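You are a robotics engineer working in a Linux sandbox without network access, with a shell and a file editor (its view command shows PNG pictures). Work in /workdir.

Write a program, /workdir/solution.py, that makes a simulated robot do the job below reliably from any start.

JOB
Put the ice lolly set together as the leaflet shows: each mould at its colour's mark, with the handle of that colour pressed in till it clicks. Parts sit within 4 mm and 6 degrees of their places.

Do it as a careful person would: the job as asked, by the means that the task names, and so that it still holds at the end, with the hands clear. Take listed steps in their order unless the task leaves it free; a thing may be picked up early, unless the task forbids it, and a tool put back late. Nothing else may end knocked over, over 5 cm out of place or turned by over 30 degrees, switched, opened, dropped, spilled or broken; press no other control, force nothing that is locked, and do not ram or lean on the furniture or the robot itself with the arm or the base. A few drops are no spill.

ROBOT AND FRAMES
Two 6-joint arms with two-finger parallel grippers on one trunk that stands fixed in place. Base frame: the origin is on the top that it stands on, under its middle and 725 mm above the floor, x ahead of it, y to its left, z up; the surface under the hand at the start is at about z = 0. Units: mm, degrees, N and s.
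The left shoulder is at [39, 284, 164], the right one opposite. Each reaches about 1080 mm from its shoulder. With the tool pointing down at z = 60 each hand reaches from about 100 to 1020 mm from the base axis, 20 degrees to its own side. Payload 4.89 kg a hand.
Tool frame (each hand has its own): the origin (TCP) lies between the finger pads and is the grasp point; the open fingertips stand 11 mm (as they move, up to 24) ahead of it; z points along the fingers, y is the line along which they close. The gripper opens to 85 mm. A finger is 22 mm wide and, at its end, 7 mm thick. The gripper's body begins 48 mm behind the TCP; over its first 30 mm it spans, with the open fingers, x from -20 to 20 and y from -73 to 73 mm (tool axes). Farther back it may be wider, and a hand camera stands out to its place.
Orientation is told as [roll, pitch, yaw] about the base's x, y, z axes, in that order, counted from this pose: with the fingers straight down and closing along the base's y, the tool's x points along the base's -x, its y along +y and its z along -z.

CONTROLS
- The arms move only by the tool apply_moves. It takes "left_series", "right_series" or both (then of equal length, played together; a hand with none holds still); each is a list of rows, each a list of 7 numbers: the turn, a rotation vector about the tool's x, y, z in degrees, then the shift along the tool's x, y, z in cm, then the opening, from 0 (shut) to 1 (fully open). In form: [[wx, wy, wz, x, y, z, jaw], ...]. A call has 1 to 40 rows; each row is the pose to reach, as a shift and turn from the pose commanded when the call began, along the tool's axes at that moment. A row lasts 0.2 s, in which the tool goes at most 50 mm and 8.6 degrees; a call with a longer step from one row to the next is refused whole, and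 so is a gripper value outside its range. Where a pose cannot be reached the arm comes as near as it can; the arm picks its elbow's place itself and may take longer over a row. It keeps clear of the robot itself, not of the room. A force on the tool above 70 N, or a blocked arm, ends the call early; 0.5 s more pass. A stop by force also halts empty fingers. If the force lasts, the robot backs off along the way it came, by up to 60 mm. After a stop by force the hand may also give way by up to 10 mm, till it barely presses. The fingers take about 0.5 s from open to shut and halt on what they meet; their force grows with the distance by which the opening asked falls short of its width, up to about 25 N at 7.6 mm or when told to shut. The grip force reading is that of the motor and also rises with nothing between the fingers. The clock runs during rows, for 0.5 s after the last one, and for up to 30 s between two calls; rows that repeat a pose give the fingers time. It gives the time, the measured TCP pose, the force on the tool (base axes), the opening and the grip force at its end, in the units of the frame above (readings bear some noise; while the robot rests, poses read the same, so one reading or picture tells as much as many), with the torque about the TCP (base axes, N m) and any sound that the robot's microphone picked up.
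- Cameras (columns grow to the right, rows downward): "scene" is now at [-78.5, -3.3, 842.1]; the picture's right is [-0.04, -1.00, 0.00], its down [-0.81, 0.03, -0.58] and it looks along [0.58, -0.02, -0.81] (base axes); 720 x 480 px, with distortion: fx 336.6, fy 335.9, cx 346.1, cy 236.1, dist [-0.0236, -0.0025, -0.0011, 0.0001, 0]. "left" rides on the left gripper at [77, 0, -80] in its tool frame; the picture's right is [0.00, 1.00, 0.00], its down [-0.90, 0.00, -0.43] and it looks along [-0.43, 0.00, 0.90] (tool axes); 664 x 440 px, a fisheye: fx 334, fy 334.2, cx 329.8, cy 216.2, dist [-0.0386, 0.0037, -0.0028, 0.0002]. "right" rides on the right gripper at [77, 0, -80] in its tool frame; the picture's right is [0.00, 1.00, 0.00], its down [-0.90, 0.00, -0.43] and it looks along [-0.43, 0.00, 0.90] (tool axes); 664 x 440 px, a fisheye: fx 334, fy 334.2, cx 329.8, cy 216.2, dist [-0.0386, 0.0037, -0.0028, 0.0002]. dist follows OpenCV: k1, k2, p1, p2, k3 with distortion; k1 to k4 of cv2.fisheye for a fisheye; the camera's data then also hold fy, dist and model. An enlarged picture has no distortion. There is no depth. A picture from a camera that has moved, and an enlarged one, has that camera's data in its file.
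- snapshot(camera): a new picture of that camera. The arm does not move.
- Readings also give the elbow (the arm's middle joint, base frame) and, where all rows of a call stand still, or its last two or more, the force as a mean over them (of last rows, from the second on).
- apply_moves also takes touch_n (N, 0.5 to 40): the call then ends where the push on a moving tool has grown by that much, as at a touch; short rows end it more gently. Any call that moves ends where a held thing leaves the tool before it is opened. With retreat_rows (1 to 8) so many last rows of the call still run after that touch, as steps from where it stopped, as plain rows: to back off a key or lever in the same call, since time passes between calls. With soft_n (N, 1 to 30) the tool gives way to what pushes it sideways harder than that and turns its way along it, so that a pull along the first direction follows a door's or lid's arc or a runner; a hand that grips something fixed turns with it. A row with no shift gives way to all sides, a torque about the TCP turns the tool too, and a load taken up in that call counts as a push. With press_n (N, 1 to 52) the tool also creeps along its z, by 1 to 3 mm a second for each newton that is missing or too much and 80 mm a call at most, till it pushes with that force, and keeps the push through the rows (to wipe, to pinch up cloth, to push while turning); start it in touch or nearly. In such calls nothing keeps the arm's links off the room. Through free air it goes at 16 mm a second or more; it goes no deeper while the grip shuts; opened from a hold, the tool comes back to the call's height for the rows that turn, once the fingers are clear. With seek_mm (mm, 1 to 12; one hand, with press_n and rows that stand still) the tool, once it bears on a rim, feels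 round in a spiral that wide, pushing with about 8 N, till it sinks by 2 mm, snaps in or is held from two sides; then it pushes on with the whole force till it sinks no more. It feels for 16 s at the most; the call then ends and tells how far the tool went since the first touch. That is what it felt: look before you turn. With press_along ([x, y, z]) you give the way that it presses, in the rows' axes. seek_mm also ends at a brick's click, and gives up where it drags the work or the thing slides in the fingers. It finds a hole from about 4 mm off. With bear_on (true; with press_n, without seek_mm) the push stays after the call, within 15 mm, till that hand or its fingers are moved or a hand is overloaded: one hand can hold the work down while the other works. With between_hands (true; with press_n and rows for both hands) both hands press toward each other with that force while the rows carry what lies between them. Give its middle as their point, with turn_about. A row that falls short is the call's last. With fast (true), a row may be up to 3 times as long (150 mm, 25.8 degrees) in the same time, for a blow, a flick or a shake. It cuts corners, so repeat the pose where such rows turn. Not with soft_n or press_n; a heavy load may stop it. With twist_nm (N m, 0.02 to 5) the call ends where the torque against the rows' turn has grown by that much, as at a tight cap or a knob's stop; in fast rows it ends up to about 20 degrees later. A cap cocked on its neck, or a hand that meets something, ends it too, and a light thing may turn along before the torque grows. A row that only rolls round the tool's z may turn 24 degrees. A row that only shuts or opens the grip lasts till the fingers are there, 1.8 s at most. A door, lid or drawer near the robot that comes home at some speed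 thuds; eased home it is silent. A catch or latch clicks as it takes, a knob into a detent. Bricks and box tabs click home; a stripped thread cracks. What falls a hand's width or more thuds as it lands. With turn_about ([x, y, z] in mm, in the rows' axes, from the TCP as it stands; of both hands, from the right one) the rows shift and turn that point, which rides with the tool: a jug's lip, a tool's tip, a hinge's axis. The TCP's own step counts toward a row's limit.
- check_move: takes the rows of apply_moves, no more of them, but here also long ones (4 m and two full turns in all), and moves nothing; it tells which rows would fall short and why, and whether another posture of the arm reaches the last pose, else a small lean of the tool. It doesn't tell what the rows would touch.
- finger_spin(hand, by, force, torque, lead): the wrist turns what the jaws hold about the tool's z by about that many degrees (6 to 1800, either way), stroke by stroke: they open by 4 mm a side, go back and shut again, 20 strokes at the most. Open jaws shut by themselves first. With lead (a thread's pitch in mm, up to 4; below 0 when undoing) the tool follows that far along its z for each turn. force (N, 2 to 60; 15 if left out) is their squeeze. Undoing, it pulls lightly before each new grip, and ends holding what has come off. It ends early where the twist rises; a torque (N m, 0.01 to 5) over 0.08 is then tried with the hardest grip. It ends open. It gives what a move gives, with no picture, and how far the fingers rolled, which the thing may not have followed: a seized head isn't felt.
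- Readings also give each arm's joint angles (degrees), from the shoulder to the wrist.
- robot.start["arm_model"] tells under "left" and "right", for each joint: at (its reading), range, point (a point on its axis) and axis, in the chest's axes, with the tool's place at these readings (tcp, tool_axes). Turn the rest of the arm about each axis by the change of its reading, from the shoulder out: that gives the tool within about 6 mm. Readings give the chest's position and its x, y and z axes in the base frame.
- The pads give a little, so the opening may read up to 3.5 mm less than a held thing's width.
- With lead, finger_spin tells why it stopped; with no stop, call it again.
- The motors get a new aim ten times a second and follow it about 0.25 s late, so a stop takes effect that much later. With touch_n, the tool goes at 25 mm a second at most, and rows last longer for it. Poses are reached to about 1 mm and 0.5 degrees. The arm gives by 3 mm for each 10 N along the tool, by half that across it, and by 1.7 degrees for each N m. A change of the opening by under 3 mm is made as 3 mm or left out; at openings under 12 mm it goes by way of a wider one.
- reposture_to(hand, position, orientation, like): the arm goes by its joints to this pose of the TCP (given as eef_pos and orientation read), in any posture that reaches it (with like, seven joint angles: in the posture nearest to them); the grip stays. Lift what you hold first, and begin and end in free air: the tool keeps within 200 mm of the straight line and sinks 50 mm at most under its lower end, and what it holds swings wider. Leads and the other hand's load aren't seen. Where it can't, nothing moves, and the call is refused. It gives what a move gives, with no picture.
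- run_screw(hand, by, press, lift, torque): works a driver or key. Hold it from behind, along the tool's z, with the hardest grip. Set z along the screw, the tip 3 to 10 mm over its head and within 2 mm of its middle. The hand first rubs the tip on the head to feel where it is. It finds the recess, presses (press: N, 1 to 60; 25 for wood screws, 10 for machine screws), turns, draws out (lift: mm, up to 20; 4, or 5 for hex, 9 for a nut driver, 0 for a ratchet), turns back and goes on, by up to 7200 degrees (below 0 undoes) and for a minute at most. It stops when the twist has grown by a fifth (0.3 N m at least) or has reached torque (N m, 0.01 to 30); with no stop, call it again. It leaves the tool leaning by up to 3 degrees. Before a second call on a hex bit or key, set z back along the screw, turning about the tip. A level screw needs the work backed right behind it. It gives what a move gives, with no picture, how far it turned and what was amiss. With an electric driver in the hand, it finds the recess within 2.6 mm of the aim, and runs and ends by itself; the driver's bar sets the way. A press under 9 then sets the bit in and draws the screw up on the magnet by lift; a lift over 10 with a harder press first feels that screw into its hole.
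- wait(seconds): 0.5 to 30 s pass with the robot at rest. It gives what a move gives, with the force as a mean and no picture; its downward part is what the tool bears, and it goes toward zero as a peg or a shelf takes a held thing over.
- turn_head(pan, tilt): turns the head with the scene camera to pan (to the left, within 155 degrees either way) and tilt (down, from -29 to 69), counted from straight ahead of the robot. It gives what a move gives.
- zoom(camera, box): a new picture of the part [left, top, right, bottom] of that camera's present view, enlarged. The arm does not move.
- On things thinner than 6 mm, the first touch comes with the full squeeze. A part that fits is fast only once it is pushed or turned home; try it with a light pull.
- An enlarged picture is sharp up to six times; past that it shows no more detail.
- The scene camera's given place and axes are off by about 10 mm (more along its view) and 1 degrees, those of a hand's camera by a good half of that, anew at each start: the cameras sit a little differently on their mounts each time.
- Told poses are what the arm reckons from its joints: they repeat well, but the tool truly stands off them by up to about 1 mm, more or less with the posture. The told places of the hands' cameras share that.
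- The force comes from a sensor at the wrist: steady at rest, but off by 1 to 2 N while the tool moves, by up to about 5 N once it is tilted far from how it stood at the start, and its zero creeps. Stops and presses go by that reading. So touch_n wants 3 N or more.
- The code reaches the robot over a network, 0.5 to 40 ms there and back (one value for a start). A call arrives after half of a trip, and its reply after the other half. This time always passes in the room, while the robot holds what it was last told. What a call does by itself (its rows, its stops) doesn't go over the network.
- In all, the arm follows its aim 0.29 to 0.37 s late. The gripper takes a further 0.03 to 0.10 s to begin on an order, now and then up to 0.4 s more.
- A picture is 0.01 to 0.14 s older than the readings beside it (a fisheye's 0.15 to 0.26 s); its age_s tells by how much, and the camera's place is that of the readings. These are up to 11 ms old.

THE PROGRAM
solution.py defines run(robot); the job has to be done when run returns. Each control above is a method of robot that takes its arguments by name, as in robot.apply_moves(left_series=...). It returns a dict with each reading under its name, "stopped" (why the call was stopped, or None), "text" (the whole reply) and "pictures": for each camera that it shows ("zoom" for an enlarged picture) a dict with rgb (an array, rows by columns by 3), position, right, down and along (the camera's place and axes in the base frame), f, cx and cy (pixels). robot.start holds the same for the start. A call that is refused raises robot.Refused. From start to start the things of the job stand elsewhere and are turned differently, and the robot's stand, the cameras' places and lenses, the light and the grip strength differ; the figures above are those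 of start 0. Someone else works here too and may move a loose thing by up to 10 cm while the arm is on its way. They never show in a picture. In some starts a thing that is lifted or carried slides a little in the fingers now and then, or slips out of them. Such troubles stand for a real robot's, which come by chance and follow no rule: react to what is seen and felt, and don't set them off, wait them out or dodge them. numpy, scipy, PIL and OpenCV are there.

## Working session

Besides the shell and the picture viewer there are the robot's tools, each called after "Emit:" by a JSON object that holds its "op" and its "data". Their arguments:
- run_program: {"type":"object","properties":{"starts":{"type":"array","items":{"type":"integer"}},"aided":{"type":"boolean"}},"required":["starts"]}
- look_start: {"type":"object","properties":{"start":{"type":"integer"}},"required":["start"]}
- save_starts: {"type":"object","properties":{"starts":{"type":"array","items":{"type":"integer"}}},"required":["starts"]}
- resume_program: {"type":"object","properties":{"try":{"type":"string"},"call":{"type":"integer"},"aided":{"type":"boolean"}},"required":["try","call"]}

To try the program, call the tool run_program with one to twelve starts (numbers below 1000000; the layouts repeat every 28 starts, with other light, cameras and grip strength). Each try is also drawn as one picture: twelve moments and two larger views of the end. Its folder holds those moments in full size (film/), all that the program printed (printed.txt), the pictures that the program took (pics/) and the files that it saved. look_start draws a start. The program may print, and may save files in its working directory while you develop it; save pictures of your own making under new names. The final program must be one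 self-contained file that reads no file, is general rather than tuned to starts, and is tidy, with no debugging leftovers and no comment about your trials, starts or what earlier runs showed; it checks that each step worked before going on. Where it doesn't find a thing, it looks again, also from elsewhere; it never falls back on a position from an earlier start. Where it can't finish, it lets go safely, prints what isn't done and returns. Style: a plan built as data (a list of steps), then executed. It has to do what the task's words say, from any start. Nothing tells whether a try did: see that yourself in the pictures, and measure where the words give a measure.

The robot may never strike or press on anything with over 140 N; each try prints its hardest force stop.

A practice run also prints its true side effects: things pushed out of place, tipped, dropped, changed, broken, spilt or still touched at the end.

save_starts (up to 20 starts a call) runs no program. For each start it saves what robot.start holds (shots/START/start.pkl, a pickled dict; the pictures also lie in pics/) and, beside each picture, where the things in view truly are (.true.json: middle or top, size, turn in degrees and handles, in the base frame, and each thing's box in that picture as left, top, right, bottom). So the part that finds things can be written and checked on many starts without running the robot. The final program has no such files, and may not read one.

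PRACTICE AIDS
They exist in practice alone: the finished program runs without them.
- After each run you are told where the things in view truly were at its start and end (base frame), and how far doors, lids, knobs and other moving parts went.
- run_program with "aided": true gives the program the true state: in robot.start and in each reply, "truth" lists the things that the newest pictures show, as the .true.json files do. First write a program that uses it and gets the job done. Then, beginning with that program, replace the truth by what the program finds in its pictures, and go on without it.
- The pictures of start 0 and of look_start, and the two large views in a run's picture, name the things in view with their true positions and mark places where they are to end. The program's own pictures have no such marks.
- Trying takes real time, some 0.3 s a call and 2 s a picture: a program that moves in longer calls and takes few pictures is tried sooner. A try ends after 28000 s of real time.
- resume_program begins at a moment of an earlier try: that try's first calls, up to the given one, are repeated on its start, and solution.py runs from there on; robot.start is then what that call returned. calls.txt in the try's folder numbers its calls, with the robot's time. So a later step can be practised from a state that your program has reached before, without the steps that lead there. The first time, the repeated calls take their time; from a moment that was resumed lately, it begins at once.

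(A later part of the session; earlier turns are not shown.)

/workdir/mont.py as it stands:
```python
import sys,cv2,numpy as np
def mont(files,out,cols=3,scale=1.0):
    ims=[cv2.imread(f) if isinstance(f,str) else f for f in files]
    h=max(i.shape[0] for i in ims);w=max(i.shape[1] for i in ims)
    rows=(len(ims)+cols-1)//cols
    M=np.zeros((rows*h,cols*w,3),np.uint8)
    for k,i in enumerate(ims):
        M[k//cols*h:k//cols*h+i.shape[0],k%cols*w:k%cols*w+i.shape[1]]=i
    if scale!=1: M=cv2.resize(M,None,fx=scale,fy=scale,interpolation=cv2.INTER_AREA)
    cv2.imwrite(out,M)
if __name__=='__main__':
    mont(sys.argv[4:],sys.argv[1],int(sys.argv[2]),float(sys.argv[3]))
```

View /workdir/m.png

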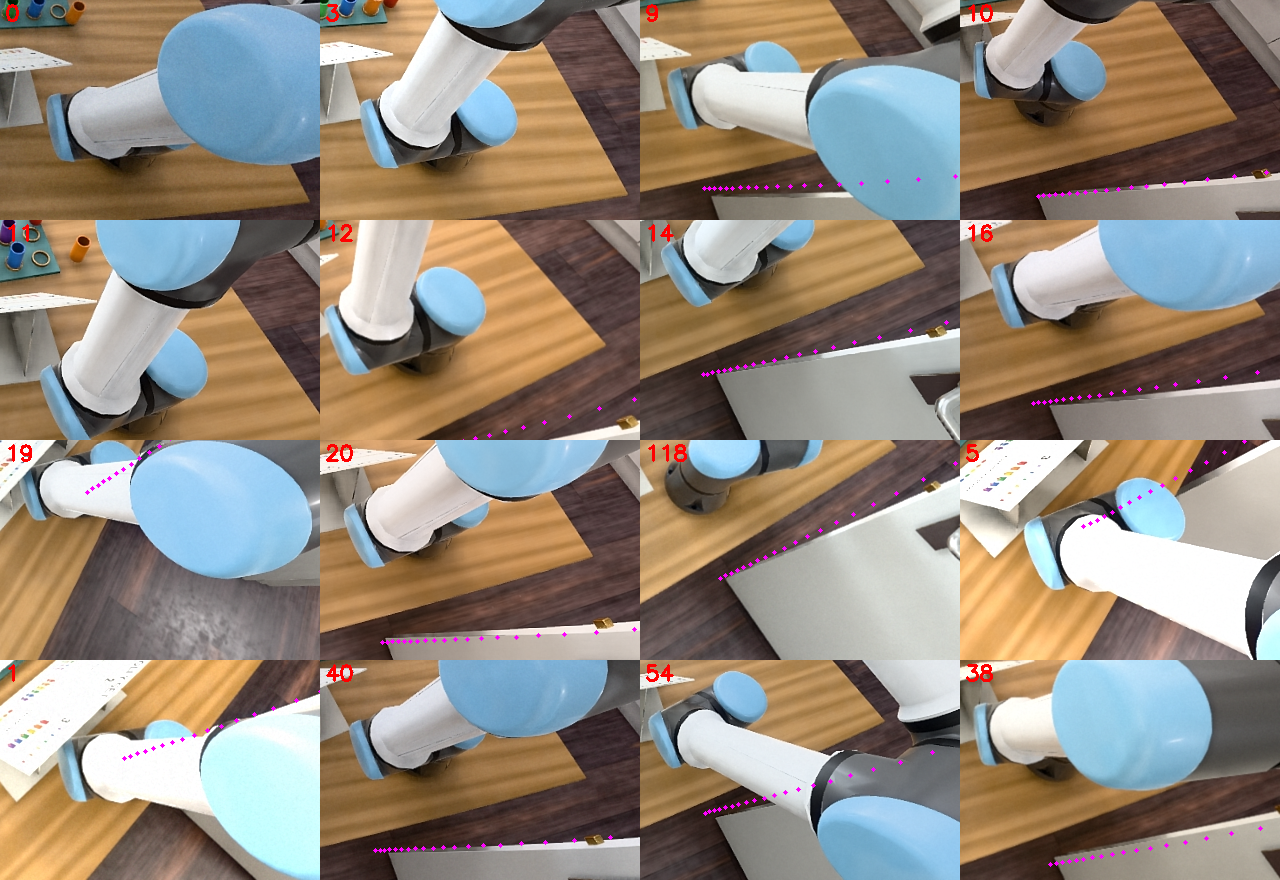

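```bash
mkdir -p /workdir/src; cd /workdir; cat > src/10_head.py <<'E'
"""Puts the ice lolly set together: frame on the stand, moulds at their marks, handles clicked in."""
import re
from dataclasses import dataclass

import cv2
import numpy as np
from scipy.optimize import least_squares
from scipy.spatial.transform import Rotation

X, Y, Z = np.eye(3)
COLOURS = ("red", "orange", "yellow", "green", "blue", "purple")

# Sizes of the set in mm; heights count from the table.
BOARD_TOP = 12.0
STAND_FLOOR, STAND_RIM, POST_TOP, PIN_TOP = 22.0, 30.0, 52.0, 66.0
HALF_LENGTH, STAND_HALF_WIDTH, FRAME_HALF_WIDTH, FRAME_THICKNESS = 180.0, 36.0, 25.0, 8.0
HOLE_RADIUS, PIN_HOLE_RADIUS, PIN_OFFSET = 18.5, 5.75, 168.0
SLOTS = 52.0 * (np.arange(6) - 2.5)
SHEET_HALF_WIDTH, SHEET_HEIGHT, SHEET_FOOT, SHEET_LEAN = 210.0, 303.0, 96.5, np.radians(30)


class Trouble(Exception):
    """A step did not come out as it should; it may be tried again."""


def unit(v):
    return v / np.maximum(np.linalg.norm(v, axis=-1, keepdims=True), 1e-9)


def dot(a, b):
    return np.sum(a * b, axis=-1)


def turn(rotvec_degrees):
    return Rotation.from_rotvec(rotvec_degrees, degrees=True).as_matrix()


def heading(degrees):
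    a = np.radians(degrees)
    return np.stack([np.cos(a), np.sin(a), 0 * a], -1)


def angle(a, b):
    return np.degrees(np.arccos(np.clip(dot(unit(a), unit(b)), -1, 1)))


def upright_to(axis):
    """The shortest turn that takes Z to the axis."""
    pivot = np.cross(Z, axis)
    return turn((unit(pivot) if np.linalg.norm(pivot) > 1e-6 else X) * angle(Z, axis))


@dataclass
class Pose:
    """A place and its axes (as columns), or a whole array of them."""
    p: np.ndarray
    R: np.ndarray

    def __mul__(self, other):
        return Pose(self.p + (self.R @ other.p[..., None])[..., 0], self.R @ other.R)

    def __getitem__(self, index):
        return Pose(self.p[index], self.R[index])

    def __len__(self):
        return len(self.p)

    @property
    def z(self):
        return self.R[..., 2]

    def inverse(self):
        back = np.swapaxes(self.R, -1, -2)
        return Pose(-(back @ self.p[..., None])[..., 0], back)

    def points(self, local):
        return np.asarray(local, float) @ np.swapaxes(self.R, -1, -2) + self.p[..., None, :]

    def at(self, *local):
        return self.p + self.R @ np.array(local, float)

    def shifted(self, by):
        p = self.p + by
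        return Pose(p, np.broadcast_to(self.R, p.shape + (3,)))

    def nudged(self, step):
        return Pose(self.p + step[:3], turn(step[3:6]) @ self.R)


def stack(poses):
    return Pose(np.concatenate([q.p.reshape(-1, 3) for q in poses]),
                np.concatenate([q.R.reshape(-1, 3, 3) for q in poses]))


def level(x, y, z, yaw):
    return Pose(np.array([x, y, z], float), turn(Z * yaw))


def yaw_of(pose):
    return np.degrees(np.arctan2(pose.R[1, 0], pose.R[0, 0]))


def tool_pose(p, along, closing):
    """The tool at p with its fingers along one direction, closing along another."""
    p, z, y = np.broadcast_arrays(p, unit(along), closing)
    y = unit(y - dot(y, z)[..., None] * z)
    return Pose(np.array(p, float), np.stack([np.cross(y, z), y, z], -1))
E
cat > src/20_kin.py <<'E'
# ---------------------------------------------------------------- the arm's shape

UPPER_ARM, FOREARM, WRIST_SIDE, WRIST_LINK, HAND_LENGTH = 425.0, 392.0, 134.0, 100.0, 242.0
JOINT_RANGE = np.array([[-100, 140], [-80, 100], [14, 156], [-55, 260], [30, 150], [-168, 168]])


def fingertip(opening):
    """How far the fingertips stand ahead of the TCP."""
    return 24.0 - 13.0 * ((opening - 10.0) / 75.0) ** 2


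def hand_balls(opening):
    """Balls (x, y, z, radius) in the tool frame that cover the gripper and its camera."""
    half, tip = opening / 2, fingertip(opening)
    balls = [(0, 0, z, 41) for z in (-95, -125, -155, -185)]
    balls += [(82, 0, -92, 25), (55, 0, -105, 14), (-45, 0, -92, 24), (-45, 0, -112, 24)]
    for s in (-1, 1):
        for x in (-6.5, 6.5):
            balls += [(x, s * (half + 3.5), tip - 4.5, 5)]
            balls += [(x * 0.7, s * (half + 7), tip - back, 7.5) for back in (13, 23, 33)]
        balls += [(0, s * (half + 19), tip - 48, 16), (0, s * (half / 2 + 35), -50, 19),
                  (0, s * (half / 3 + 45), -72, 20), (0, s * 20, -66, 24)]
    return np.array(balls, float)


class Linkage:
    """One arm in its working posture: shoulder inward, elbow up."""

    def __init__(self, base):
        self.base = np.array(base, float)
        self.side = np.sign(self.base[1])

    def wrist_axes(self, p, z):
        reach = p - HAND_LENGTH * z - self.base
        radius = np.hypot(reach[..., 0], reach[..., 1])
        swing = np.degrees(np.arctan2(reach[..., 1], reach[..., 0])
                           + self.side * np.arcsin(WRIST_SIDE / np.maximum(radius, WRIST_SIDE)))
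        link = unit(np.cross(z, heading(swing + 90)))
        return swing, radius, link, np.cross(link, z)

    def roll(self, pose):
        _, _, link, across = self.wrist_axes(pose.p, pose.z)
        return np.degrees(np.arctan2(-dot(pose.R[..., 0], across), -dot(pose.R[..., 0], link)))

    def rolled(self, p, z, roll):
        _, _, link, across = self.wrist_axes(p, z)
        a = np.radians(roll)[..., None]
        return tool_pose(p, z, np.cos(a) * across - np.sin(a) * link)

    def line(self, a, b, step=12.0, twist=4.0):
        """Poses from a to b: a straight line that keeps the wrist within its stops."""
        rolls = self.roll(a), self.roll(b)

        def blend(t):
            p, z = (u + t[:, None] * (v - u) for u, v in ((a.p, b.p), (a.z, b.z)))
            return self.rolled(p, unit(z), rolls[0] + t * (rolls[1] - rolls[0]))

        t = np.linspace(0, 1, 41)
        R = blend(t).R
        turns = np.degrees(Rotation.from_matrix(np.swapaxes(R[:-1], 1, 2) @ R[1:]).magnitude())
        effort = np.r_[0, np.cumsum(np.maximum(turns / twist, np.linalg.norm(b.p - a.p) / 40 / step) + 1e-6)]
        return blend(np.interp(np.linspace(0, effort[-1], int(np.ceil(effort[-1])) + 1)[1:], effort, t))

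    def solve(self, pose):
        """Joint angles, the room left to their limits, and the links as (end, end, radius)."""
        swing, radius, link, _ = self.wrist_axes(pose.p, pose.z)
        out, inward = heading(swing), heading(swing - 90 * self.side)
        centre = pose.p - HAND_LENGTH * pose.z
        wrist = centre - WRIST_LINK * link
        far, high = dot(wrist - self.base, out), wrist[..., 2] - self.base[2]
        bend = np.arccos(np.clip((far ** 2 + high ** 2 - UPPER_ARM ** 2 - FOREARM ** 2)
                                 / (2 * UPPER_ARM * FOREARM), -1, 1))
        lean = np.arctan2(far, high) - np.arctan2(FOREARM * np.sin(bend), UPPER_ARM + FOREARM * np.cos(bend))
        elbow = self.base + UPPER_ARM * (np.sin(lean)[..., None] * out + np.cos(lean)[..., None] * Z)
        pitch = lean + bend + np.arctan2(link[..., 2], dot(link, out))
        joints = np.stack([-self.side * swing, *np.degrees([lean, bend, pitch]),
                           angle(pose.z, inward), self.roll(pose)], -1)
        slack = np.minimum(joints - JOINT_RANGE[:, 0], JOINT_RANGE[:, 1] - joints).min(-1)
        shoulder = self.base + 140 * inward
        links = [(shoulder, elbow + 140 * inward, 57), (shoulder - 80 * inward, shoulder + 8 * inward, 68),
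                 (elbow + 148 * inward, elbow + 15 * inward, 66), (elbow + 7 * inward, wrist - 127 * inward, 44),
                 (wrist - 135 * inward, wrist, 48), (wrist - 20 * link, centre, 46),
                 (centre - 20 * pose.z, centre + 40 * pose.z, 45)]
        return joints, np.minimum(slack, (radius - WRIST_SIDE - 25) / 2), links

    def tool_at(self, joints):
        """The tool's pose at these joint angles, with the last but one at a right angle."""
        swing, lean, bend, pitch, _, roll = joints
        out, inward = heading(-self.side * swing), heading(-self.side * (swing + 90))

        def leaning(degrees):
            return np.sin(np.radians(degrees)) * out + np.cos(np.radians(degrees)) * Z

        link, z = leaning(90 + lean + bend - pitch), leaning(180 + lean + bend - pitch)
        p = (self.base + UPPER_ARM * leaning(lean) + FOREARM * leaning(lean + bend)
             + WRIST_SIDE * inward + WRIST_LINK * link + HAND_LENGTH * z)
        return tool_pose(p, z, turn(-z * roll) @ np.cross(link, z))
E
cat > exp_arm.py <<'E'
import pickle
DOWN=np.diag([-1.,1.,-1.])
def ori(r,p,y): return Rotation.from_euler('xyz',[r,p,y],degrees=True).as_matrix()@DOWN
class Arm:
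    def __init__(s,robot,side):
        s.robot=robot; s.side=side; s.take(robot.start); s.jaw=min(1,s.width/85) if robot.start[side+'_grip_force']<5 else 0; s.k=Linkage([60,420 if side=='left' else -420,164])
    def take(s,r):
        s.r=r; s.pose=Pose(np.array(r[s.side+'_eef_pos']),ori(*r[s.side+'_orientation'])); s.p=s.pose.p; s.force=np.array(r[s.side+'_force']); s.width=r[s.side+'_width']
    def go(s,p=None,R=None,jaw=None,step=40,hold=1,**kw):
        t=Pose(s.pose.p if p is None else np.array(p,float), s.pose.R if R is None else R)
        if jaw is not None: s.jaw=jaw/85
        d=s.pose.inverse()*s.k.line(s.pose,t,step,7.5)
        rows=np.c_[Rotation.from_matrix(d.R).as_rotvec(degrees=True),d.p/10,[s.jaw]*len(d)].round(4).tolist(); rows+=[rows[-1]]*hold
        if not kw:
            c=s.robot.check_move(**{s.side+'_series':rows}) if R is not None else None
            if c and not hasattr(s,'once'): print(c); s.once=c['text']
            elif c and c['text'][-15:]!=s.once[-15:]: print(c['text'])
        r=s.robot.apply_moves(**{s.side+'_series':rows},**kw); s.take(r)
        print(s.side[0],np.round(t.p,1),'->',s.p,r[s.side+'_orientation'],'F',s.force,'T',r[s.side+'_wrist_torque'],'w',s.width,r[s.side+'_grip_force'],'t',r['time_s'],[l[:150] for l in r['text'].split('\n') if not l.startswith(('left_','right_','time_s','chest','head','right joints','left joints'))])
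        if (r['stopped'] and not kw) or 'leant' in r['text']: raise RuntimeError(r['stopped'])
        return r
out=[]
def z(a,box=None,show=()):
    side=a if isinstance(a,str) else a.side
    r=ROBOT.zoom(camera=side,box=box) if box else ROBOT.snapshot(camera=side)
    out.append(dict(pic=list(r['pictures'].values())[0],side=side,truth=r.get('truth'),box=box))
    pickle.dump(out,open('out.pkl','wb'))
    for t in r['truth']:
        if any(s in t['name'] for s in show): print('   ',t['name'],t['centre'],t['yaw'],t['tilt'])
def run(robot):
    global ROBOT,L,R
    ROBOT=robot; L=Arm(robot,'left'); R=Arm(robot,'right')
    try: main()
    except RuntimeError as e: print('ABORT',e)
E
cat src/10_head.py src/20_kin.py exp_arm.py > solution.py; cat >> solution.py <<'E'
def main():
    b=np.radians(20); d=np.array([.5,0,-.866]); zt=np.cos(b)*d-np.sin(b)*Y
    p=np.array([168-56.5,50,263])-d*2; G=tool_pose(p,zt,np.array([.866,0,.5])).R
    L.go([330,230,420],ori(0,40,40)); z(L)
    L.go([330,200,420],ori(0,0,-45))
    L.go(p-zt*70+[60,30,20],G,jaw=35); L.go(p-zt*60,G); print(L.r['left_joint angles'],L.k.solve(L.pose)[0]); z('scene',show=['leaf']); z(L)
    L.go(p,G,step=10); L.go(jaw=0,hold=3); z('scene',show=['leaf'])
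    for k in range(1,5): L.go(p+[0,28*k,0],G,step=8,hold=0)
    z('scene',show=['leaf']); z(L);  print(L.r['left_joint angles'],L.k.solve(L.pose)[0])
    L.go(p,G,step=8); L.go(jaw=35,hold=2); L.go(p-zt*70,step=15); z('scene',show=['leaf'])
    L.go([330,200,420],ori(0,0,-45)); L.go([500,300,300],ori(0,0,0))
    G=ori(0,0,90)
    R.go([400,10,140],G,jaw=75); R.go([390,10,42],G,step=15); R.go(jaw=0,hold=3); R.go([390,10,130],G,step=15); z(R,None,['frame'])
    R.go([550,-35,130],G,step=25); R.go([550,-35,88],G,step=10); z(R,None,['frame']); z(R,[180,0,480,440])
    R.go([550,-35,62],G,step=5,touch_n=6); z(R,None,['frame'])
    R.go(jaw=65,hold=2); R.go([550,-35,150],G,step=20); z(R,[180,20,480,320],['frame'])
E
```

```text
(no output)
```

Emit:
{"op": "run_program", "data": {"starts": [14], "aided": true}}

```text
start 14: the program ran to its end; ended at 51 s after 54 calls; force stops 0; side effects: none; picture: runs/010_start14/film.png
truly, at the start (base frame, mm): lolly frame middle [390.0, 10.0, 30.0], turned 90.0 degrees; red lolly mould middle [443.0, -441.0, 17.0], turned 0.0 degrees; orange lolly mould middle [390.0, -350.0, 48.0], turned 90.0 degrees; yellow lolly mould middle [465.0, -210.0, 48.0], turned 90.0 degrees; green lolly mould middle [390.0, -210.0, 48.0], turned 90.0 degrees; blue lolly mould middle [390.0, -280.0, 48.0], turned 90.0 degrees; purple lolly mould middle [465.0, -280.0, 48.0], turned 90.0 degrees; red lolly handle middle [450.0, 185.0, 64.0], turned 90.0 degrees; orange lolly handle middle [610.0, 250.0, 64.0], turned 90.0 degrees; yellow lolly handle middle [530.0, 250.0, 64.0], turned 90.0 degrees; green lolly handle middle [610.0, 185.0, 64.0], turned 90.0 degrees; blue lolly handle middle [450.0, 250.0, 64.0],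 turned 90.0 degrees; purple lolly handle middle [530.0, 185.0, 64.0], turned 90.0 degrees; lolly stand middle [550.0, -35.0, 39.0], turned 90.0 degrees; lolly board middle [500.0, -50.0, 33.0], turned 90.0 degrees; lolly leaflet middle [168.0, -92.0, 133.0], turned 90.0 degrees
truly, at the end (base frame, mm): lolly frame middle [550.0, -35.0, 56.0], turned 90.0 degrees; orange lolly mould middle [390.0, -350.0, 48.0], turned 90.0 degrees; yellow lolly mould middle [465.0, -210.0, 48.0], turned 90.0 degrees; green lolly mould middle [390.0, -210.0, 48.0], turned 90.0 degrees; blue lolly mould middle [390.0, -280.0, 48.0], turned 90.0 degrees; purple lolly mould middle [465.0, -280.0, 48.0], turned 90.0 degrees; red lolly handle middle [450.0, 185.0, 64.0], turned 90.0 degrees; orange lolly handle middle [610.0, 250.0, 64.0], turned 90.0 degrees; yellow lolly handle middle [530.0, 250.0, 64.0], turned 90.0 degrees; green lolly handle middle [610.0, 185.0, 64.0], turned 90.0 degrees; blue lolly handle middle [450.0, 250.0, 64.0], turned 90.0 degrees; purple lolly handle middle [530.0, 185.0, 64.0], turned 90.0 degrees; lolly stand middle [550.0, -35.0, 39.0], turned 90.0 degrees; lolly board middle [500.0, -50.0, 33.0], turned 90.0 degrees; lolly leaflet middle [164.0, -91.0, 133.0], turned 90.0 degrees
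.0, 'tilt': 0, 'foot_top_z': [22.0, 106.0]}, {'name': 'yellow lolly handle', 'centre': [530.0, 250.0, 64.0], 'size': [39.0, 39.0, 84.0], 'yaw': 90.0, 'tilt': 0, 'foot_top_z': [22.0, 106.0]}, {'name': 'green lolly handle', 'centre': [610.0, 185.0, 64.0], 'size': [39.0, 39.0, 84.0], 'yaw': 90.0, 'tilt': 0, 'foot_top_z': [22.0, 106.0]}, {'name': 'blue lolly handle', 'centre': [450.0, 250.0, 64.0], 'size': [39.0, 39.0, 84.0], 'yaw': 90.0, 'tilt': 0, 'foot_top_z': [22.0, 106.0]}, {'name': 'purple lolly handle', 'centre': [530.0, 185.0, 64.0], 'size': [39.0, 39.0, 84.0], 'yaw': 90.0, 'tilt': 0, 'foot_top_z': [22.0, 106.0]}, {'name': 'lolly stand', 'centre': [550.0, -35.0, 39.0], 'size': [360.0, 72.0, 54.0], 'yaw': 90.0, 'tilt': 0, 'foot_top_z': [12.0, 66.0]}, {'name': 'lolly board', 'centre': [500.0, -50.0, 33.0], 'size': [680.0, 300.0, 66.0], 'yaw': 90.0, 'tilt': 0, 'foot_top_z': [0.0, 66.0]}, {'name': 'lolly leaflet', 'centre': [164.0, -91.0, 133.0], 'size': [420.0, 193.0, 265.0], 'yaw': 90.0, 'tilt': 0, 'foot_top_z': [0.0, 265.0]}], 'pictures': {}}
r [400.  10. 140.] -> [399.6  10.5 140.3] [-0.1, 0.2, 90.0] F [ 0.  -0.1  0.2] T [0.02, 0.0, 0.0] w 75.1 0.1 t 35.6 []
r [390.  10.  42.] -> [390.    9.6  41.9] [-0.1, -0.2, 89.9] F [-0.7  0.1  0.3] T [-0.01, -0.11, 0.01] w 75.1 0.1 t 37.9 []
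r [390.    9.6  41.9] -> [389.9   9.6  42.1] [-0.1, -0.2, 89.9] F [-1.1  0.2  0.9] T [-0.22, -0.09, -0.07] w 50.1 35.1 t 39.5 []
r [390.  10. 130.] -> [391.   10.  130.1] [0.4, 0.0, 89.9] F [-0.8  0.  -0.7] T [-0.02, -0.12, -0.01] w 50.1 35.3 t 41.6 []
    lolly frame [391.0, 10.0, 118.0] 90.0 1
r [550. -35. 130.] -> [550. -34. 130.] [-0.3, 0.3, 89.9] F [-1.2 -0.5 -0.5] T [0.05, -0.18, -0.01] w 50.1 35.7 t 43.9 []
r [550. -35.  88.] -> [549.8 -34.9  88. ] [0.2, -0.3, 90.4] F [-0.4 -0.7 -0.4] T [0.11, -0.06, 0.0] w 50.1 36.0 t 45.8 []
    lolly frame [550.0, -35.0, 76.0] 91.0 0
r [550. -35.  62.] -> [550.3 -34.8  68.1] [0.1, -0.3, 90.1] F [ 0.  -0.3  0.5] T [0.16, -0.02, -0.03] w 50.1 35.6 t 47.8 ["stopped in row 7 (right hand): the force on the tool changed by as much as was asked; the commanded pose now lies on the row's line, as far along as t"]
    lolly frame [550.0, -35.0, 56.0] 90.0 0
r [550.3 -34.8  68.1] -> [550.3 -34.7  68.1] [0.1, -0.3, 90.1] F [-0.4  0.   0.2] T [0.0, -0.05, 0.01] w 65.3 0.0 t 49.3 []
r [550. -35. 150.] -> [550.1 -35.2 150.4] [0.1, 0.1, 90.1] F [-0.6  0.5 -0.4] T [-0.07, -0.09, -0.01] w 65.3 0.1 t 51.2 []
    lolly frame [550.0, -35.0, 56.0] 90.0 0
```

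```bash
cd /workdir; head -28 runs/010_start14/printed.txt | cut -c1-220; F=($(ls runs/010_start14/pics/*.png | tail -n +4)); python3 mont.py m.png 3 0.8 ${F[0]} ${F[4]} ${F[5]} ${F[8]} ${F[9]} ${F[11]}; sed -i "s/print(c); s.once/s.once/" exp_arm.py
```

```text
{'stopped': None, 'text': 'every row is in reach', 'every row is in reach': '', 'truth': [{'name': 'lolly frame', 'centre': [390.0, 10.0, 30.0], 'size': [360.0, 50.0, 8.0], 'yaw': 90.0, 'tilt': 0, 'foot_top_z': [26.0, 34
l [330. 230. 420.] -> [330.5 229.8 420.4] [0.1, 40.1, 40.1] F [-0.2  0.2 -1.3] T [-0.1, 0.13, 0.04] w 85.2 0.0 t 2.5 []
l [330. 200. 420.] -> [329.8 200.1 419.7] [0.1, -0.2, -44.9] F [ 0.   0.4 -0.2] T [-0.03, 0.01, 0.01] w 85.2 0.1 t 6.0 []
l [137.6 103.9 341.7] -> [137.1 104.9 341.7] [31.4, -17.3, -100.3] F [-1.1  0.1  0.7] T [-0.04, -0.06, -0.06] w 35.6 0.1 t 8.7 []
l [ 82.3  70.5 313.6] -> [ 82.   70.8 313.9] [31.9, -17.3, -100.5] F [-0.8  0.9  0.8] T [-0.14, 0.0, -0.13] w 35.6 0.0 t 9.9 []
[80.8, -32.6, 0.0, 131.0, 125.6, 114.3, -20.7] [ 80.78045503 -32.63166635 131.06875215 125.60281383 114.34708671
 -20.70762856]
    lolly leaflet [168.0, -92.0, 133.0] 90.0 0
l [110.5  50.  264.7] -> [110.8  50.3 264.2] [31.3, -17.2, -100.3] F [-1.3  0.4  0.9] T [-0.07, -0.07, -0.06] w 35.6 0.1 t 12.3 []
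l [110.8  50.3 264.2] -> [110.5  49.7 264.5] [31.3, -17.2, -100.3] F [-1.4  0.8  1.9] T [-0.06, 0.0, -0.12] w 2.9 31.4 t 14.1 []
    lolly leaflet [165.0, -92.0, 133.0] 90.0 0
l [110.5  78.  264.7] -> [110.4  77.8 264.5] [31.4, -17.0, -100.5] F [-0.5 -0.3  0.5] T [-0.03, -0.12, -0.29] w 3.2 31.9 t 15.6 []
l [110.5 106.  264.7] -> [110.8 105.9 264.3] [31.7, -17.0, -100.2] F [-0.8 -0.9  1.8] T [0.25, -0.09, -0.08] w 3.2 31.4 t 17.1 []
l [110.5 134.  264.7] -> [110.5 134.4 264.4] [31.6, -17.0, -100.4] F [-0.9 -0.6  0.9] T [0.23, -0.02, -0.18] w 3.2 31.4 t 18.6 []
l [110.5 162.  264.7] -> [109.7 161.7 265. ] [31.5, -17.1, -100.4] F [-1.8 -0.4  0.5] T [0.17, -0.03, -0.15] w 3.2 30.9 t 20.1 []
    lolly leaflet [163.0, 19.0, 133.0] 89.0 0
[64.2, -54.5, 0.0, 144.8, 122.3, 105.9, -35.9] [ 64.14597232 -54.56859388 144.75902989 122.28772323 105.84778364
 -35.98380069]
l [110.5  50.  264.7] -> [111.6  50.4 265.6] [31.4, -17.4, -100.0] F [-0.7  1.1 -1.8] T [0.24, 0.13, -0.11] w 3.2 31.6 t 23.8 []
l [111.6  50.4 265.6] -> [111.6  50.4 266. ] [31.8, -18.0, -100.1] F [-0.8  0.7  0.8] T [-0.1, -0.02, -0.11] w 34.8 0.1 t 25.3 []
l [ 77.6  73.9 321.7] -> [ 77.9  73.7 322.7] [31.5, -18.0, -100.0] F [-0.8  0.2  0.4] T [-0.07, -0.04, -0.08] w 34.8 0.0 t 27.1 []
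    lolly leaflet [164.0, -91.0, 133.0] 90.0 0
l [330. 200. 420.] -> [329.7 200.3 419.9] [0.1, -0.1, -44.8] F [ 0.1 -0.2  0.6] T [0.03, 0.01, 0.02] w 34.8 0.1 t 29.8 []
l [500. 300. 300.] -> [500.4 299.5 299.5] [0.2, 0.0, -0.1] F [-0.2 -0.3  0.4] T [0.05, -0.04, 0.02] w 34.8 0.0 t 32.1 []
{'stopped': None, 'text': 'every row is in reach', 'every row is in reach': '', 'truth': [{'name': 'lolly frame', 'centre': [390.0, 10.0, 30.0], 'size': [360.0, 50.0, 8.0], 'yaw': 90.0, 'tilt': 0, 'foot_top_z': [26.0, 34
r [400.  10. 140.] -> [399.6  10.5 140.3] [-0.1, 0.2, 90.0] F [ 0.  -0.1  0.2] T [0.02, 0.0, 0.0] w 75.1 0.1 t 35.6 []
r [390.  10.  42.] -> [390.    9.6  41.9] [-0.1, -0.2, 89.9] F [-0.7  0.1  0.3] T [-0.01, -0.11, 0.01] w 75.1 0.1 t 37.9 []
r [390.    9.6  41.9] -> [389.9   9.6  42.1] [-0.1, -0.2, 89.9] F [-1.1  0.2  0.9] T [-0.22, -0.09, -0.07] w 50.1 35.1 t 39.5 []
```

View /workdir/m.png

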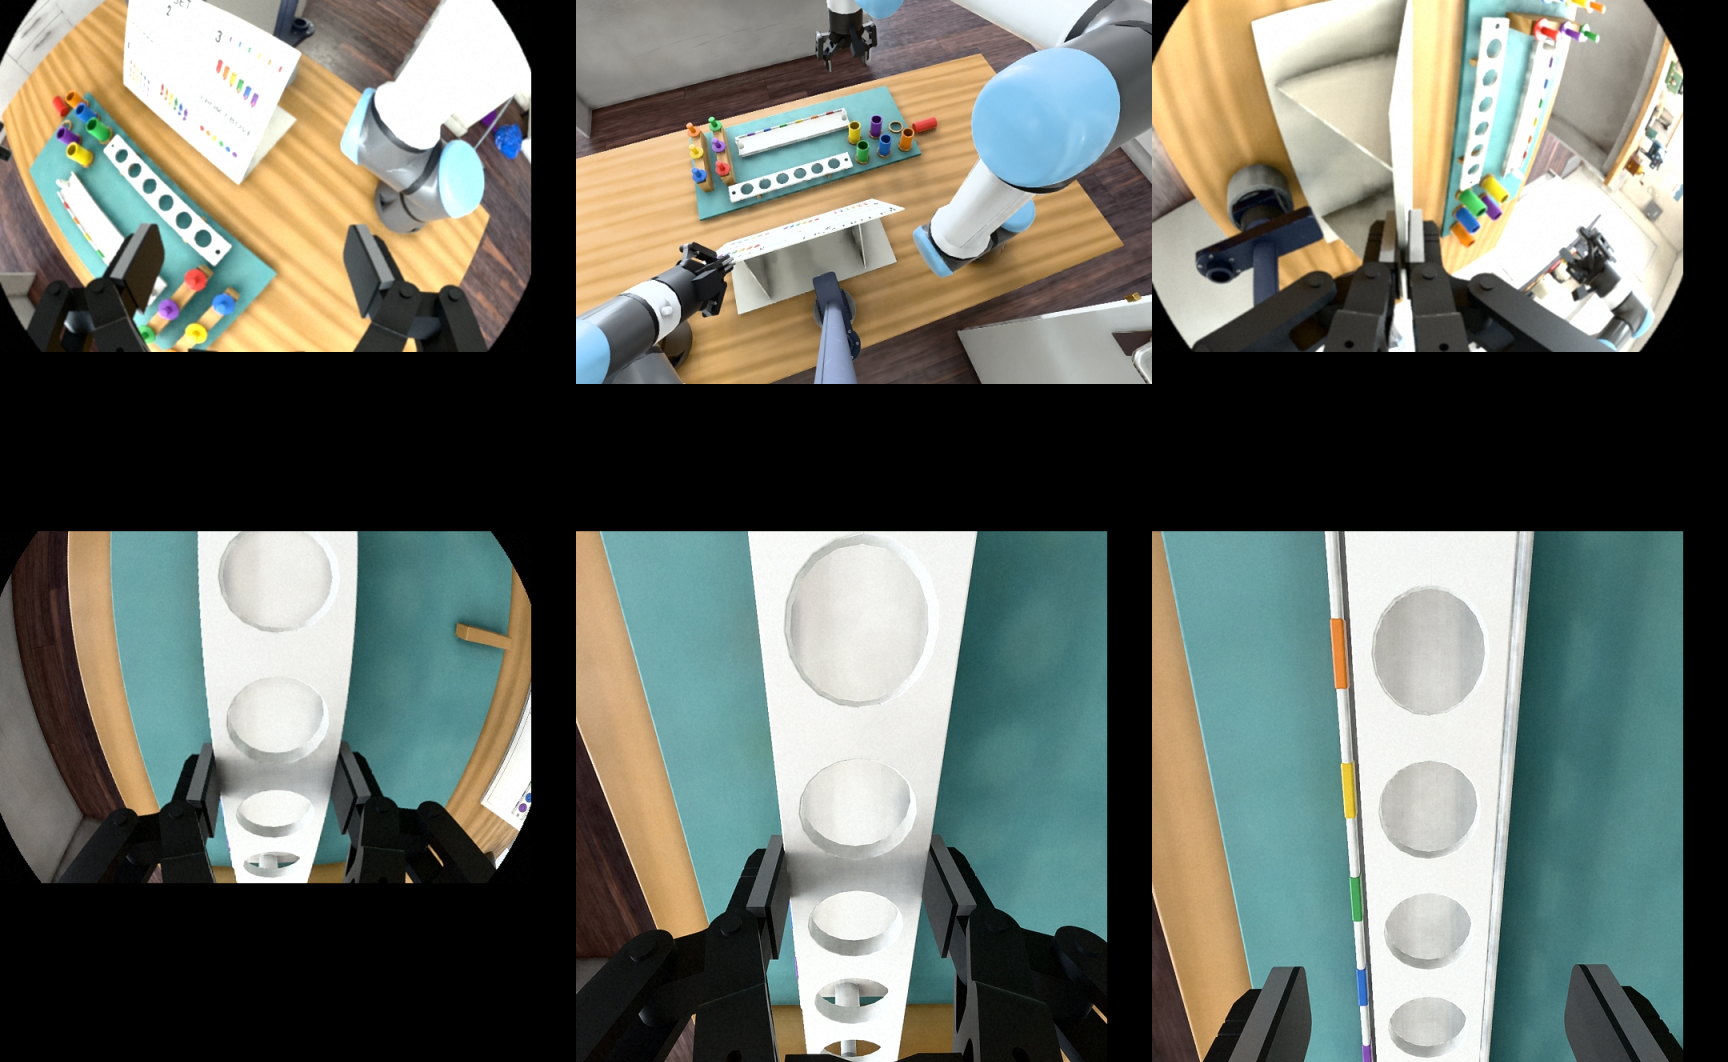

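```bash
cd /workdir; cat src/10_head.py src/20_kin.py exp_arm.py > solution.py; cat >> solution.py <<'E'
def main():
    G=ori(0,0,90); H=ori(0,0,0); B=[180,120,480,420]
    for col,(x,y),v,off,g in [('yellow',(465,-210),-61,(0,0),G),('green',(390,-210),-9,(0,2),G),('purple',(465,-280),95,(0,3.2),G)]:
        R.go([x,y,170],G,jaw=55); z(R,[180,20,480,320]); R.go([x,y,78],G,step=15); R.go(jaw=0,hold=3); R.go([x,y,175],G,step=25)
        p=np.array([550+off[0],v+off[1],0])
        R.go(p+175*Z,g,step=30); R.go(p+138*Z,g,step=10); z(R,B,[col+' lolly m']); R.go(p+80*Z,g,step=5,touch_n=5); z(R,B,[col+' lolly m','frame'])
        if R.p[2]>95:
            r=R.go(hold=3,press_n=8,seek_mm=5); z(R,B,[col+' lolly m','frame'])
            R.go(R.p+3*Z)
        R.go(jaw=50,hold=2); R.go(R.p*[1,1,0]+160*Z,g,step=20); z(R,[180,20,480,320],[col+' lolly m'])
    R.go([450,-220,300],H)
    for col,(x,y),v,off,fs in [('yellow',(530,250),-61,(0,0),(10,20,30,40,50)),('green',(610,185),-9,(2,0),(45,)),('purple',(530,185),95,(0,3.5),(45,))]:
        L.go([x,y,170],H,jaw=40); z(L,[180,20,480,320]); L.go([x,y,102],H,step=15); L.go(jaw=0,hold=3); L.go([x,y,220],H,step=25)
        p=np.array([550+off[0],v+off[1],0])
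        L.go(p+220*Z,H,step=30); L.go(p+184*Z,H,step=10); z(L,B,[col+' lolly']); L.go(p+142*Z,H,step=10); z(L,B,[col+' lolly'])
        L.go(p+115*Z,H,step=5,touch_n=4)
        for f in fs:
            r=L.go(hold=7,press_n=f); z(L,B,[col+' lolly'])
            if 'click' in r['text']: print([k for k in r if not k.startswith(('left','right'))]); break
        for k in range(3): L.go(L.p+4*Z)
        z(L,B,[col+' lolly'])
        L.go(L.p-[0,0,30],step=5,touch_n=4); L.go(jaw=40,hold=2); L.go(L.p+[0,0,60],step=15);  z(L,[180,20,480,320],[col+' lolly','frame'])
E
cat > show.sh <<'E'
#!/bin/bash
d=$(ls -dt /workdir/runs/* | head -1); echo $d; cut -c1-${1:-220} $d/printed.txt
E
chmod +x show.sh
```

```text
(no output)
```

Emit:
{"op": "resume_program", "data": {"try": "010_start14", "call": 54, "aided": true}}

```text
start 14: the program ran to its end; ended at 221 s after 154 calls; force stops 0; side effects: none; picture: runs/011_start14/film.png
truly, at the start (base frame, mm): lolly frame middle [390.0, 10.0, 30.0], turned 90.0 degrees; red lolly mould middle [443.0, -441.0, 17.0], turned 0.0 degrees; orange lolly mould middle [390.0, -350.0, 48.0], turned 90.0 degrees; yellow lolly mould middle [465.0, -210.0, 48.0], turned 90.0 degrees; green lolly mould middle [390.0, -210.0, 48.0], turned 90.0 degrees; blue lolly mould middle [390.0, -280.0, 48.0], turned 90.0 degrees; purple lolly mould middle [465.0, -280.0, 48.0], turned 90.0 degrees; red lolly handle middle [450.0, 185.0, 64.0], turned 90.0 degrees; orange lolly handle middle [610.0, 250.0, 64.0], turned 90.0 degrees; yellow lolly handle middle [530.0, 250.0, 64.0], turned 90.0 degrees; green lolly handle middle [610.0, 185.0, 64.0], turned 90.0 degrees; blue lolly handle middle [450.0, 250.0, 64.0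], turned 90.0 degrees; purple lolly handle middle [530.0, 185.0, 64.0], turned 90.0 degrees; lolly stand middle [550.0, -35.0, 39.0], turned 90.0 degrees; lolly board middle [500.0, -50.0, 33.0], turned 90.0 degrees; lolly leaflet middle [168.0, -92.0, 133.0], turned 90.0 degrees
truly, at the end (base frame, mm): lolly frame middle [551.0, -36.0, 56.0], turned 90.0 degrees; red lolly mould middle [443.0, -441.0, 17.0], turned 0.0 degrees; orange lolly mould middle [390.0, -350.0, 48.0], turned 90.0 degrees; yellow lolly mould middle [551.0, -62.0, 58.0], turned 90.0 degrees; green lolly mould middle [551.0, -10.0, 58.0], turned 90.0 degrees; blue lolly mould middle [390.0, -280.0, 48.0], turned 90.0 degrees; purple lolly mould middle [551.0, 81.0, 77.0], turned 116.0 degrees; red lolly handle middle [450.0, 185.0, 64.0], turned 90.0 degrees; orange lolly handle middle [610.0, 250.0, 64.0], turned 90.0 degrees; yellow lolly handle middle [551.0, -62.0, 86.0], turned 100.0 degrees; green lolly handle middle [551.0, -10.0, 86.0], turned 90.0 degrees; blue lolly handle middle [450.0, 250.0, 64.0], turned 90.0 degrees; purple lolly handle middle [481.0, 151.0, 28.0], turned -81.0 degrees; lolly board middle [500.0, -50.0, 33.0], turned 90.0 degrees; lolly stand middle [550.0, -35.0, 39.0], turned 90.0 degrees; lolly leaflet middle [171.0, -94.0, 133.0], turned 91.0 degrees
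 [530.3 184.8 102.1] -> [530.3 184.8 102.3] [0.2, -0.2, 0.3] F [ 0.5 -0.1  0.5] T [0.01, 0.09, 0.02] w 17.6 35.2 t 203.3 []
l [530. 185. 220.] -> [529.5 185.2 219.8] [-0.2, 0.2, -0.2] F [-0.1 -0.1 -0.8] T [0.01, 0.01, 0.0] w 17.6 35.5 t 205.2 []
l [550.   98.5 220. ] -> [550.5  98.8 220. ] [-0.1, -0.2, 0.2] F [ 0.7  0.1 -0.5] T [0.0, 0.11, 0.0] w 17.6 36.1 t 206.7 []
l [550.   98.5 184. ] -> [550.4  98.4 184.1] [0.0, -0.1, -0.2] F [-0.3  0.4  0.1] T [-0.04, -0.04, 0.01] w 17.6 35.4 t 208.3 []
    purple lolly mould [548.0, 81.0, 76.0] 132.0 73
    purple lolly handle [550.0, 99.0, 146.0] 89.0 1
l [550.   98.5 142. ] -> [551.9  99.8 160.8] [0.9, -0.6, -0.2] F [-2.2  6.8 41.5] T [0.67, 0.26, -0.01] w 17.6 36.6 t 210.3 []
    purple lolly mould [549.0, 81.0, 78.0] 111.0 47
    purple lolly handle [551.0, 102.0, 124.0] 89.0 3
l [550.   98.5 115. ] -> [551.7 100.  161.1] [0.7, -0.6, -0.1] F [0.9 1.9 1.3] T [0.23, -0.12, 0.0] w 17.6 35.6 t 211.3 ["stopped in row 2 (left hand): the force on the tool changed by as much as was asked; the commanded pose now lies on the row's line, as far along as th"]
l [551.7 100.  161.1] -> [552.8 100.7 160.3] [0.8, -0.1, -0.1] F [-3.1  8.1 44.7] T [0.55, 0.41, -0.01] w 17.6 35.3 t 213.6 []
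    purple lolly mould [550.0, 81.0, 78.0] 111.0 45
    purple lolly handle [552.0, 102.0, 124.0] 89.0 3
l [552.8 100.7 164.3] -> [552.7 100.8 160.3] [0.7, -0.1, -0.1] F [-2.   6.4 33.7] T [0.57, 0.21, -0.01] w 17.6 35.3 t 214.8 []
l [552.7 100.8 164.3] -> [552.6 100.9 160.3] [0.7, -0.2, -0.1] F [-0.6  6.5 25.5] T [0.4, 0.09, -0.01] w 17.2 36.1 t 215.8 []
l [552.6 100.9 164.3] -> [552.5 100.8 160.4] [0.7, -0.2, -0.1] F [ 0.7  6.1 16.5] T [0.32, -0.02, -0.01] w 17.2 35.3 t 216.9 []
    purple lolly mould [550.0, 81.0, 78.0] 111.0 46
    purple lolly handle [552.0, 102.0, 124.0] 89.0 3
l [552.5 100.8 130.4] -> [551.7 100.8 160.6] [0.5, -0.2, -0.1] F [2.  1.7 1.8] T [0.2, 0.03, 0.0] w 17.6 35.4 t 217.9 ["stopped in row 2 (left hand): the force on the tool changed by as much as was asked; the commanded pose now lies on the row's line, as far along as th"]
l [551.7 100.8 160.6] -> [551.1  99.1 159.8] [0.1, -0.1, -0.1] F [ 0.   0.  -0.7] T [0.01, 0.01, 0.0] w 40.4 0.0 t 219.4 []
l [551.1  99.1 219.8] -> [551.2  99.6 220.7] [0.1, -0.1, -0.1] F [ 0.2  0.1 -0.9] T [0.01, 0.04, -0.01] w 40.4 0.1 t 221.3 []
    lolly frame [551.0, -36.0, 56.0] 90.0 0
    purple lolly mould [551.0, 81.0, 77.0] 116.0 56
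    purple lolly handle [481.0, 151.0, 28.0] -81.0 73
```

```bash
cd /workdir; ./show.sh 330 | grep -v "\[\]$" | sed 's/the force on the tool changed.*as t/TOUCH/' | head -70; ./show.sh | grep "^l" | sed -n 8,18p | cut -c1-150
```

```text
/workdir/runs/011_start14
    yellow lolly mould [551.0, -61.0, 108.0] 90.0 0
r [550. -61.  80.] -> [549.8 -61.   88.4] [0.3, -0.2, 89.8] F [-0.4 -0.4  0.9] T [0.06, -0.11, 0.01] w 35.2 35.5 t 65.6 ["stopped in row 13 (right hand): the force on the tool changed by as much as was asked; the commanded pose now lies on the row's line, as far along as "]
    lolly frame [550.0, -35.0, 56.0] 90.0 0
    yellow lolly mould [550.0, -61.0, 58.0] 90.0 0
    yellow lolly mould [549.0, -61.0, 58.0] 90.0 0
    green lolly mould [550.0, -7.0, 108.0] 90.0 0
r [550.  -7.  80.] -> [549.6  -7.3 122.2] [-0.3, -0.1, 89.9] F [-0.1 -0.2  1. ] T [0.08, -0.08, 0.0] w 35.2 36.1 t 82.9 ["stopped in row 6 (right hand): TOUCH"]
    lolly frame [550.0, -34.0, 56.0] 90.0 0
    green lolly mould [550.0, -7.0, 92.0] 90.0 0
r [549.6  -7.3 122.2] -> [549.2  -9.5  87.8] [0.3, 0.0, 90.1] F [-1.   0.2  1.2] T [-0.08, -0.12, 0.0] w 35.2 35.8 t 93.0 ['the right tool went since the first touch: [-0.6, -2.4, -34.3]', 'stopped in row 4 (right hand): it sank and bears again, or is held from two sides; the commanded pose is now the measured one']
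    lolly frame [550.0, -36.0, 56.0] 90.0 0
    green lolly mould [549.0, -10.0, 58.0] 90.0 0
    green lolly mould [549.0, -10.0, 58.0] 90.0 0
    purple lolly mould [550.0, 98.0, 108.0] 90.0 0
r [550.   98.2  80. ] -> [550.2  98.1 126.2] [0.0, 0.0, 90.1] F [-0.4 -0.4  0.5] T [0.1, -0.1, 0.0] w 35.2 35.8 t 112.1 ["stopped in row 5 (right hand): TOUCH"]
    lolly frame [550.0, -36.0, 56.0] 90.0 0
    purple lolly mould [550.0, 98.0, 96.0] 90.0 0
r [550.2  98.1 126.2] -> [554.4  98.7 123.4] [0.5, -0.5, 92.3] F [-4.4 -1.4 10.2] T [-0.09, 0.16, -0.02] w 35.2 35.5 t 129.4 ['the right tool went since the first touch: [4.3, 0.6, -2.9]']
    lolly frame [551.0, -34.0, 56.0] 90.0 2
    purple lolly mould [554.0, 100.0, 94.0] 94.0 11
    purple lolly mould [547.0, 82.0, 76.0] 133.0 73
    yellow lolly mould [550.0, -61.0, 58.0] 90.0 0
    yellow lolly handle [550.0, -60.0, 147.0] 99.0 1
    yellow lolly mould [550.0, -61.0, 58.0] 90.0 0
    yellow lolly handle [549.0, -61.0, 105.0] 100.0 1
l [550. -61. 115.] -> [550.4 -61.3 123.4] [0.3, 0.2, 0.2] F [ 0.2 -0.2 -1. ] T [0.03, 0.04, 0.01] w 17.2 35.8 t 152.8 ['heard: snap', "stopped in row 6 (left hand): TOUCHh"]
    yellow lolly mould [550.0, -60.0, 58.0] 90.0 1
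    yellow lolly handle [550.0, -61.0, 86.0] 100.0 1
    yellow lolly mould [550.0, -61.0, 58.0] 90.0 1
    yellow lolly handle [551.0, -61.0, 86.0] 100.0 1
    yellow lolly mould [551.0, -61.0, 58.0] 90.0 1
    yellow lolly handle [551.0, -62.0, 86.0] 100.0 1
    yellow lolly mould [551.0, -62.0, 58.0] 90.0 0
    yellow lolly handle [552.0, -62.0, 86.0] 100.0 0
    yellow lolly mould [552.0, -62.0, 58.0] 90.0 0
    yellow lolly handle [552.0, -62.0, 86.0] 100.0 0
    yellow lolly mould [552.0, -62.0, 58.0] 90.0 0
    yellow lolly handle [552.0, -62.0, 86.0] 100.0 0
l [552.  -61.8  91.9] -> [551.  -61.7 122.1] [-0.1, -0.6, 0.2] F [ 0.6 -0.6  2.3] T [0.04, -0.1, 0.01] w 17.2 35.8 t 168.8 ["stopped in row 3 (left hand): TOUCHh"]
    lolly frame [551.0, -35.0, 56.0] 90.0 0
    yellow lolly mould [550.0, -61.0, 58.0] 90.0 0
    yellow lolly handle [550.0, -61.0, 86.0] 100.0 0
    green lolly mould [550.0, -9.0, 58.0] 90.0 0
    green lolly handle [552.0, -9.0, 146.0] 90.0 1
    green lolly mould [550.0, -9.0, 58.0] 90.0 0
    green lolly handle [552.0, -9.0, 104.0] 90.0 0
l [552.  -9. 115.] -> [552.5  -8.9 124.5] [0.3, 0.1, 0.1] F [-0.6  0.  -0.4] T [0.01, -0.05, 0.01] w 17.6 36.3 t 187.6 ['heard: snap', "stopped in row 6 (left hand): TOUCHh"]
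    green lolly mould [552.0, -10.0, 58.0] 91.0 1
    green lolly handle [552.0, -10.0, 86.0] 90.0 0
    green lolly mould [552.0, -10.0, 58.0] 91.0 1
    green lolly handle [552.0, -10.0, 86.0] 90.0 1
l [552.9 -10.   91.9] -> [552.3  -9.6 122.4] [-0.4, -0.4, 0.1] F [ 0.2 -0.5  1.2] T [0.03, -0.11, 0.0] w 17.6 35.6 t 194.2 ["stopped in row 2 (left hand): TOUCHh"]
    lolly frame [551.0, -35.0, 56.0] 90.0 0
    green lolly mould [551.0, -10.0, 58.0] 90.0 0
    green lolly handle [551.0, -10.0, 86.0] 90.0 0
    purple lolly mould [548.0, 81.0, 76.0] 132.0 73
    purple lolly handle [550.0, 99.0, 146.0] 89.0 1
    purple lolly mould [549.0, 81.0, 78.0] 111.0 47
    purple lolly handle [551.0, 102.0, 124.0] 89.0 3
l [550.   98.5 115. ] -> [551.7 100.  161.1] [0.7, -0.6, -0.1] F [0.9 1.9 1.3] T [0.23, -0.12, 0.0] w 17.6 35.6 t 211.3 ["stopped in row 2 (left hand): TOUCHh"]
    purple lolly mould [550.0, 81.0, 78.0] 111.0 45
    purple lolly handle [552.0, 102.0, 124.0] 89.0 3
    purple lolly mould [550.0, 81.0, 78.0] 111.0 46
    purple lolly handle [552.0, 102.0, 124.0] 89.0 3
l [552.5 100.8 130.4] -> [551.7 100.8 160.6] [0.5, -0.2, -0.1] F [2.  1.7 1.8] T [0.2, 0.03, 0.0] w 17.6 35.4 t 217.9 ["stopped in row 2 (left hand): TOUCHh"]
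    lolly frame [551.0, -36.0, 56.0] 90.0 0
    purple lolly mould [551.0, 81.0, 77.0] 116.0 56
    purple lolly handle [481.0, 151.0, 28.0] -81.0 73
l [550. -61. 115.] -> [550.4 -61.3 123.4] [0.3, 0.2, 0.2] F [ 0.2 -0.2 -1. ] T [0.03, 0.04, 0.01] w 17.2 35.8 t 152.8 ['heard: snap', "stopped in row 
l [550.4 -61.3 123.4] -> [550.7 -61.5 123.1] [0.1, -0.1, 0.2] F [-0.1  0.4 10. ] T [-0.03, -0.03, 0.01] w 17.2 35.4 t 155.1 []
l [550.7 -61.5 123.1] -> [551.4 -61.9 122.4] [0.0, -0.3, 0.2] F [-1.1  1.5 20.8] T [-0.05, -0.01, 0.01] w 17.2 35.7 t 157.4 []
l [551.4 -61.9 122.4] -> [551.4 -61.8 121.9] [0.1, -0.4, 0.2] F [-1.1  2.4 30.8] T [0.0, 0.0, 0.0] w 17.2 35.8 t 159.7 []
l [551.4 -61.8 121.9] -> [552.2 -62.  121.8] [-0.1, -0.4, 0.2] F [-3.5  2.2 43.1] T [0.11, 0.19, -0.01] w 17.2 35.7 t 162.1 []
l [552.2 -62.  121.8] -> [552.3 -62.1 121.7] [-0.2, -0.6, 0.2] F [-1.4  0.7 46.5] T [0.08, 0.06, 0.0] w 17.2 35.8 t 164.4 []
l [552.3 -62.1 125.7] -> [552.3 -62.1 121.7] [-0.2, -0.6, 0.2] F [-1.8  0.1 41. ] T [0.04, 0.0, 0.01] w 17.2 35.8 t 165.5 []
l [552.3 -62.1 125.7] -> [552.2 -62.  121.8] [-0.3, -0.6, 0.2] F [-0.4 -0.5 34.7] T [-0.03, -0.03, 0.01] w 17.2 36.3 t 166.6 []
l [552.2 -62.  125.8] -> [552.  -61.8 121.9] [-0.3, -0.7, 0.2] F [ 1.  -1.1 26. ] T [-0.08, -0.15, 0.0] w 17.2 35.7 t 167.7 []
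l [552.  -61.8  91.9] -> [551.  -61.7 122.1] [-0.1, -0.6, 0.2] F [ 0.6 -0.6  2.3] T [0.04, -0.1, 0.01] w 17.2 35.8 t 168.8 ["stopped in row 3 (left ha
l [551.  -61.7 122.1] -> [550.2 -61.5 121.3] [0.0, 0.0, 0.2] F [0.  0.2 0. ] T [-0.02, 0.0, 0.01] w 39.6 0.0 t 170.2 []
```

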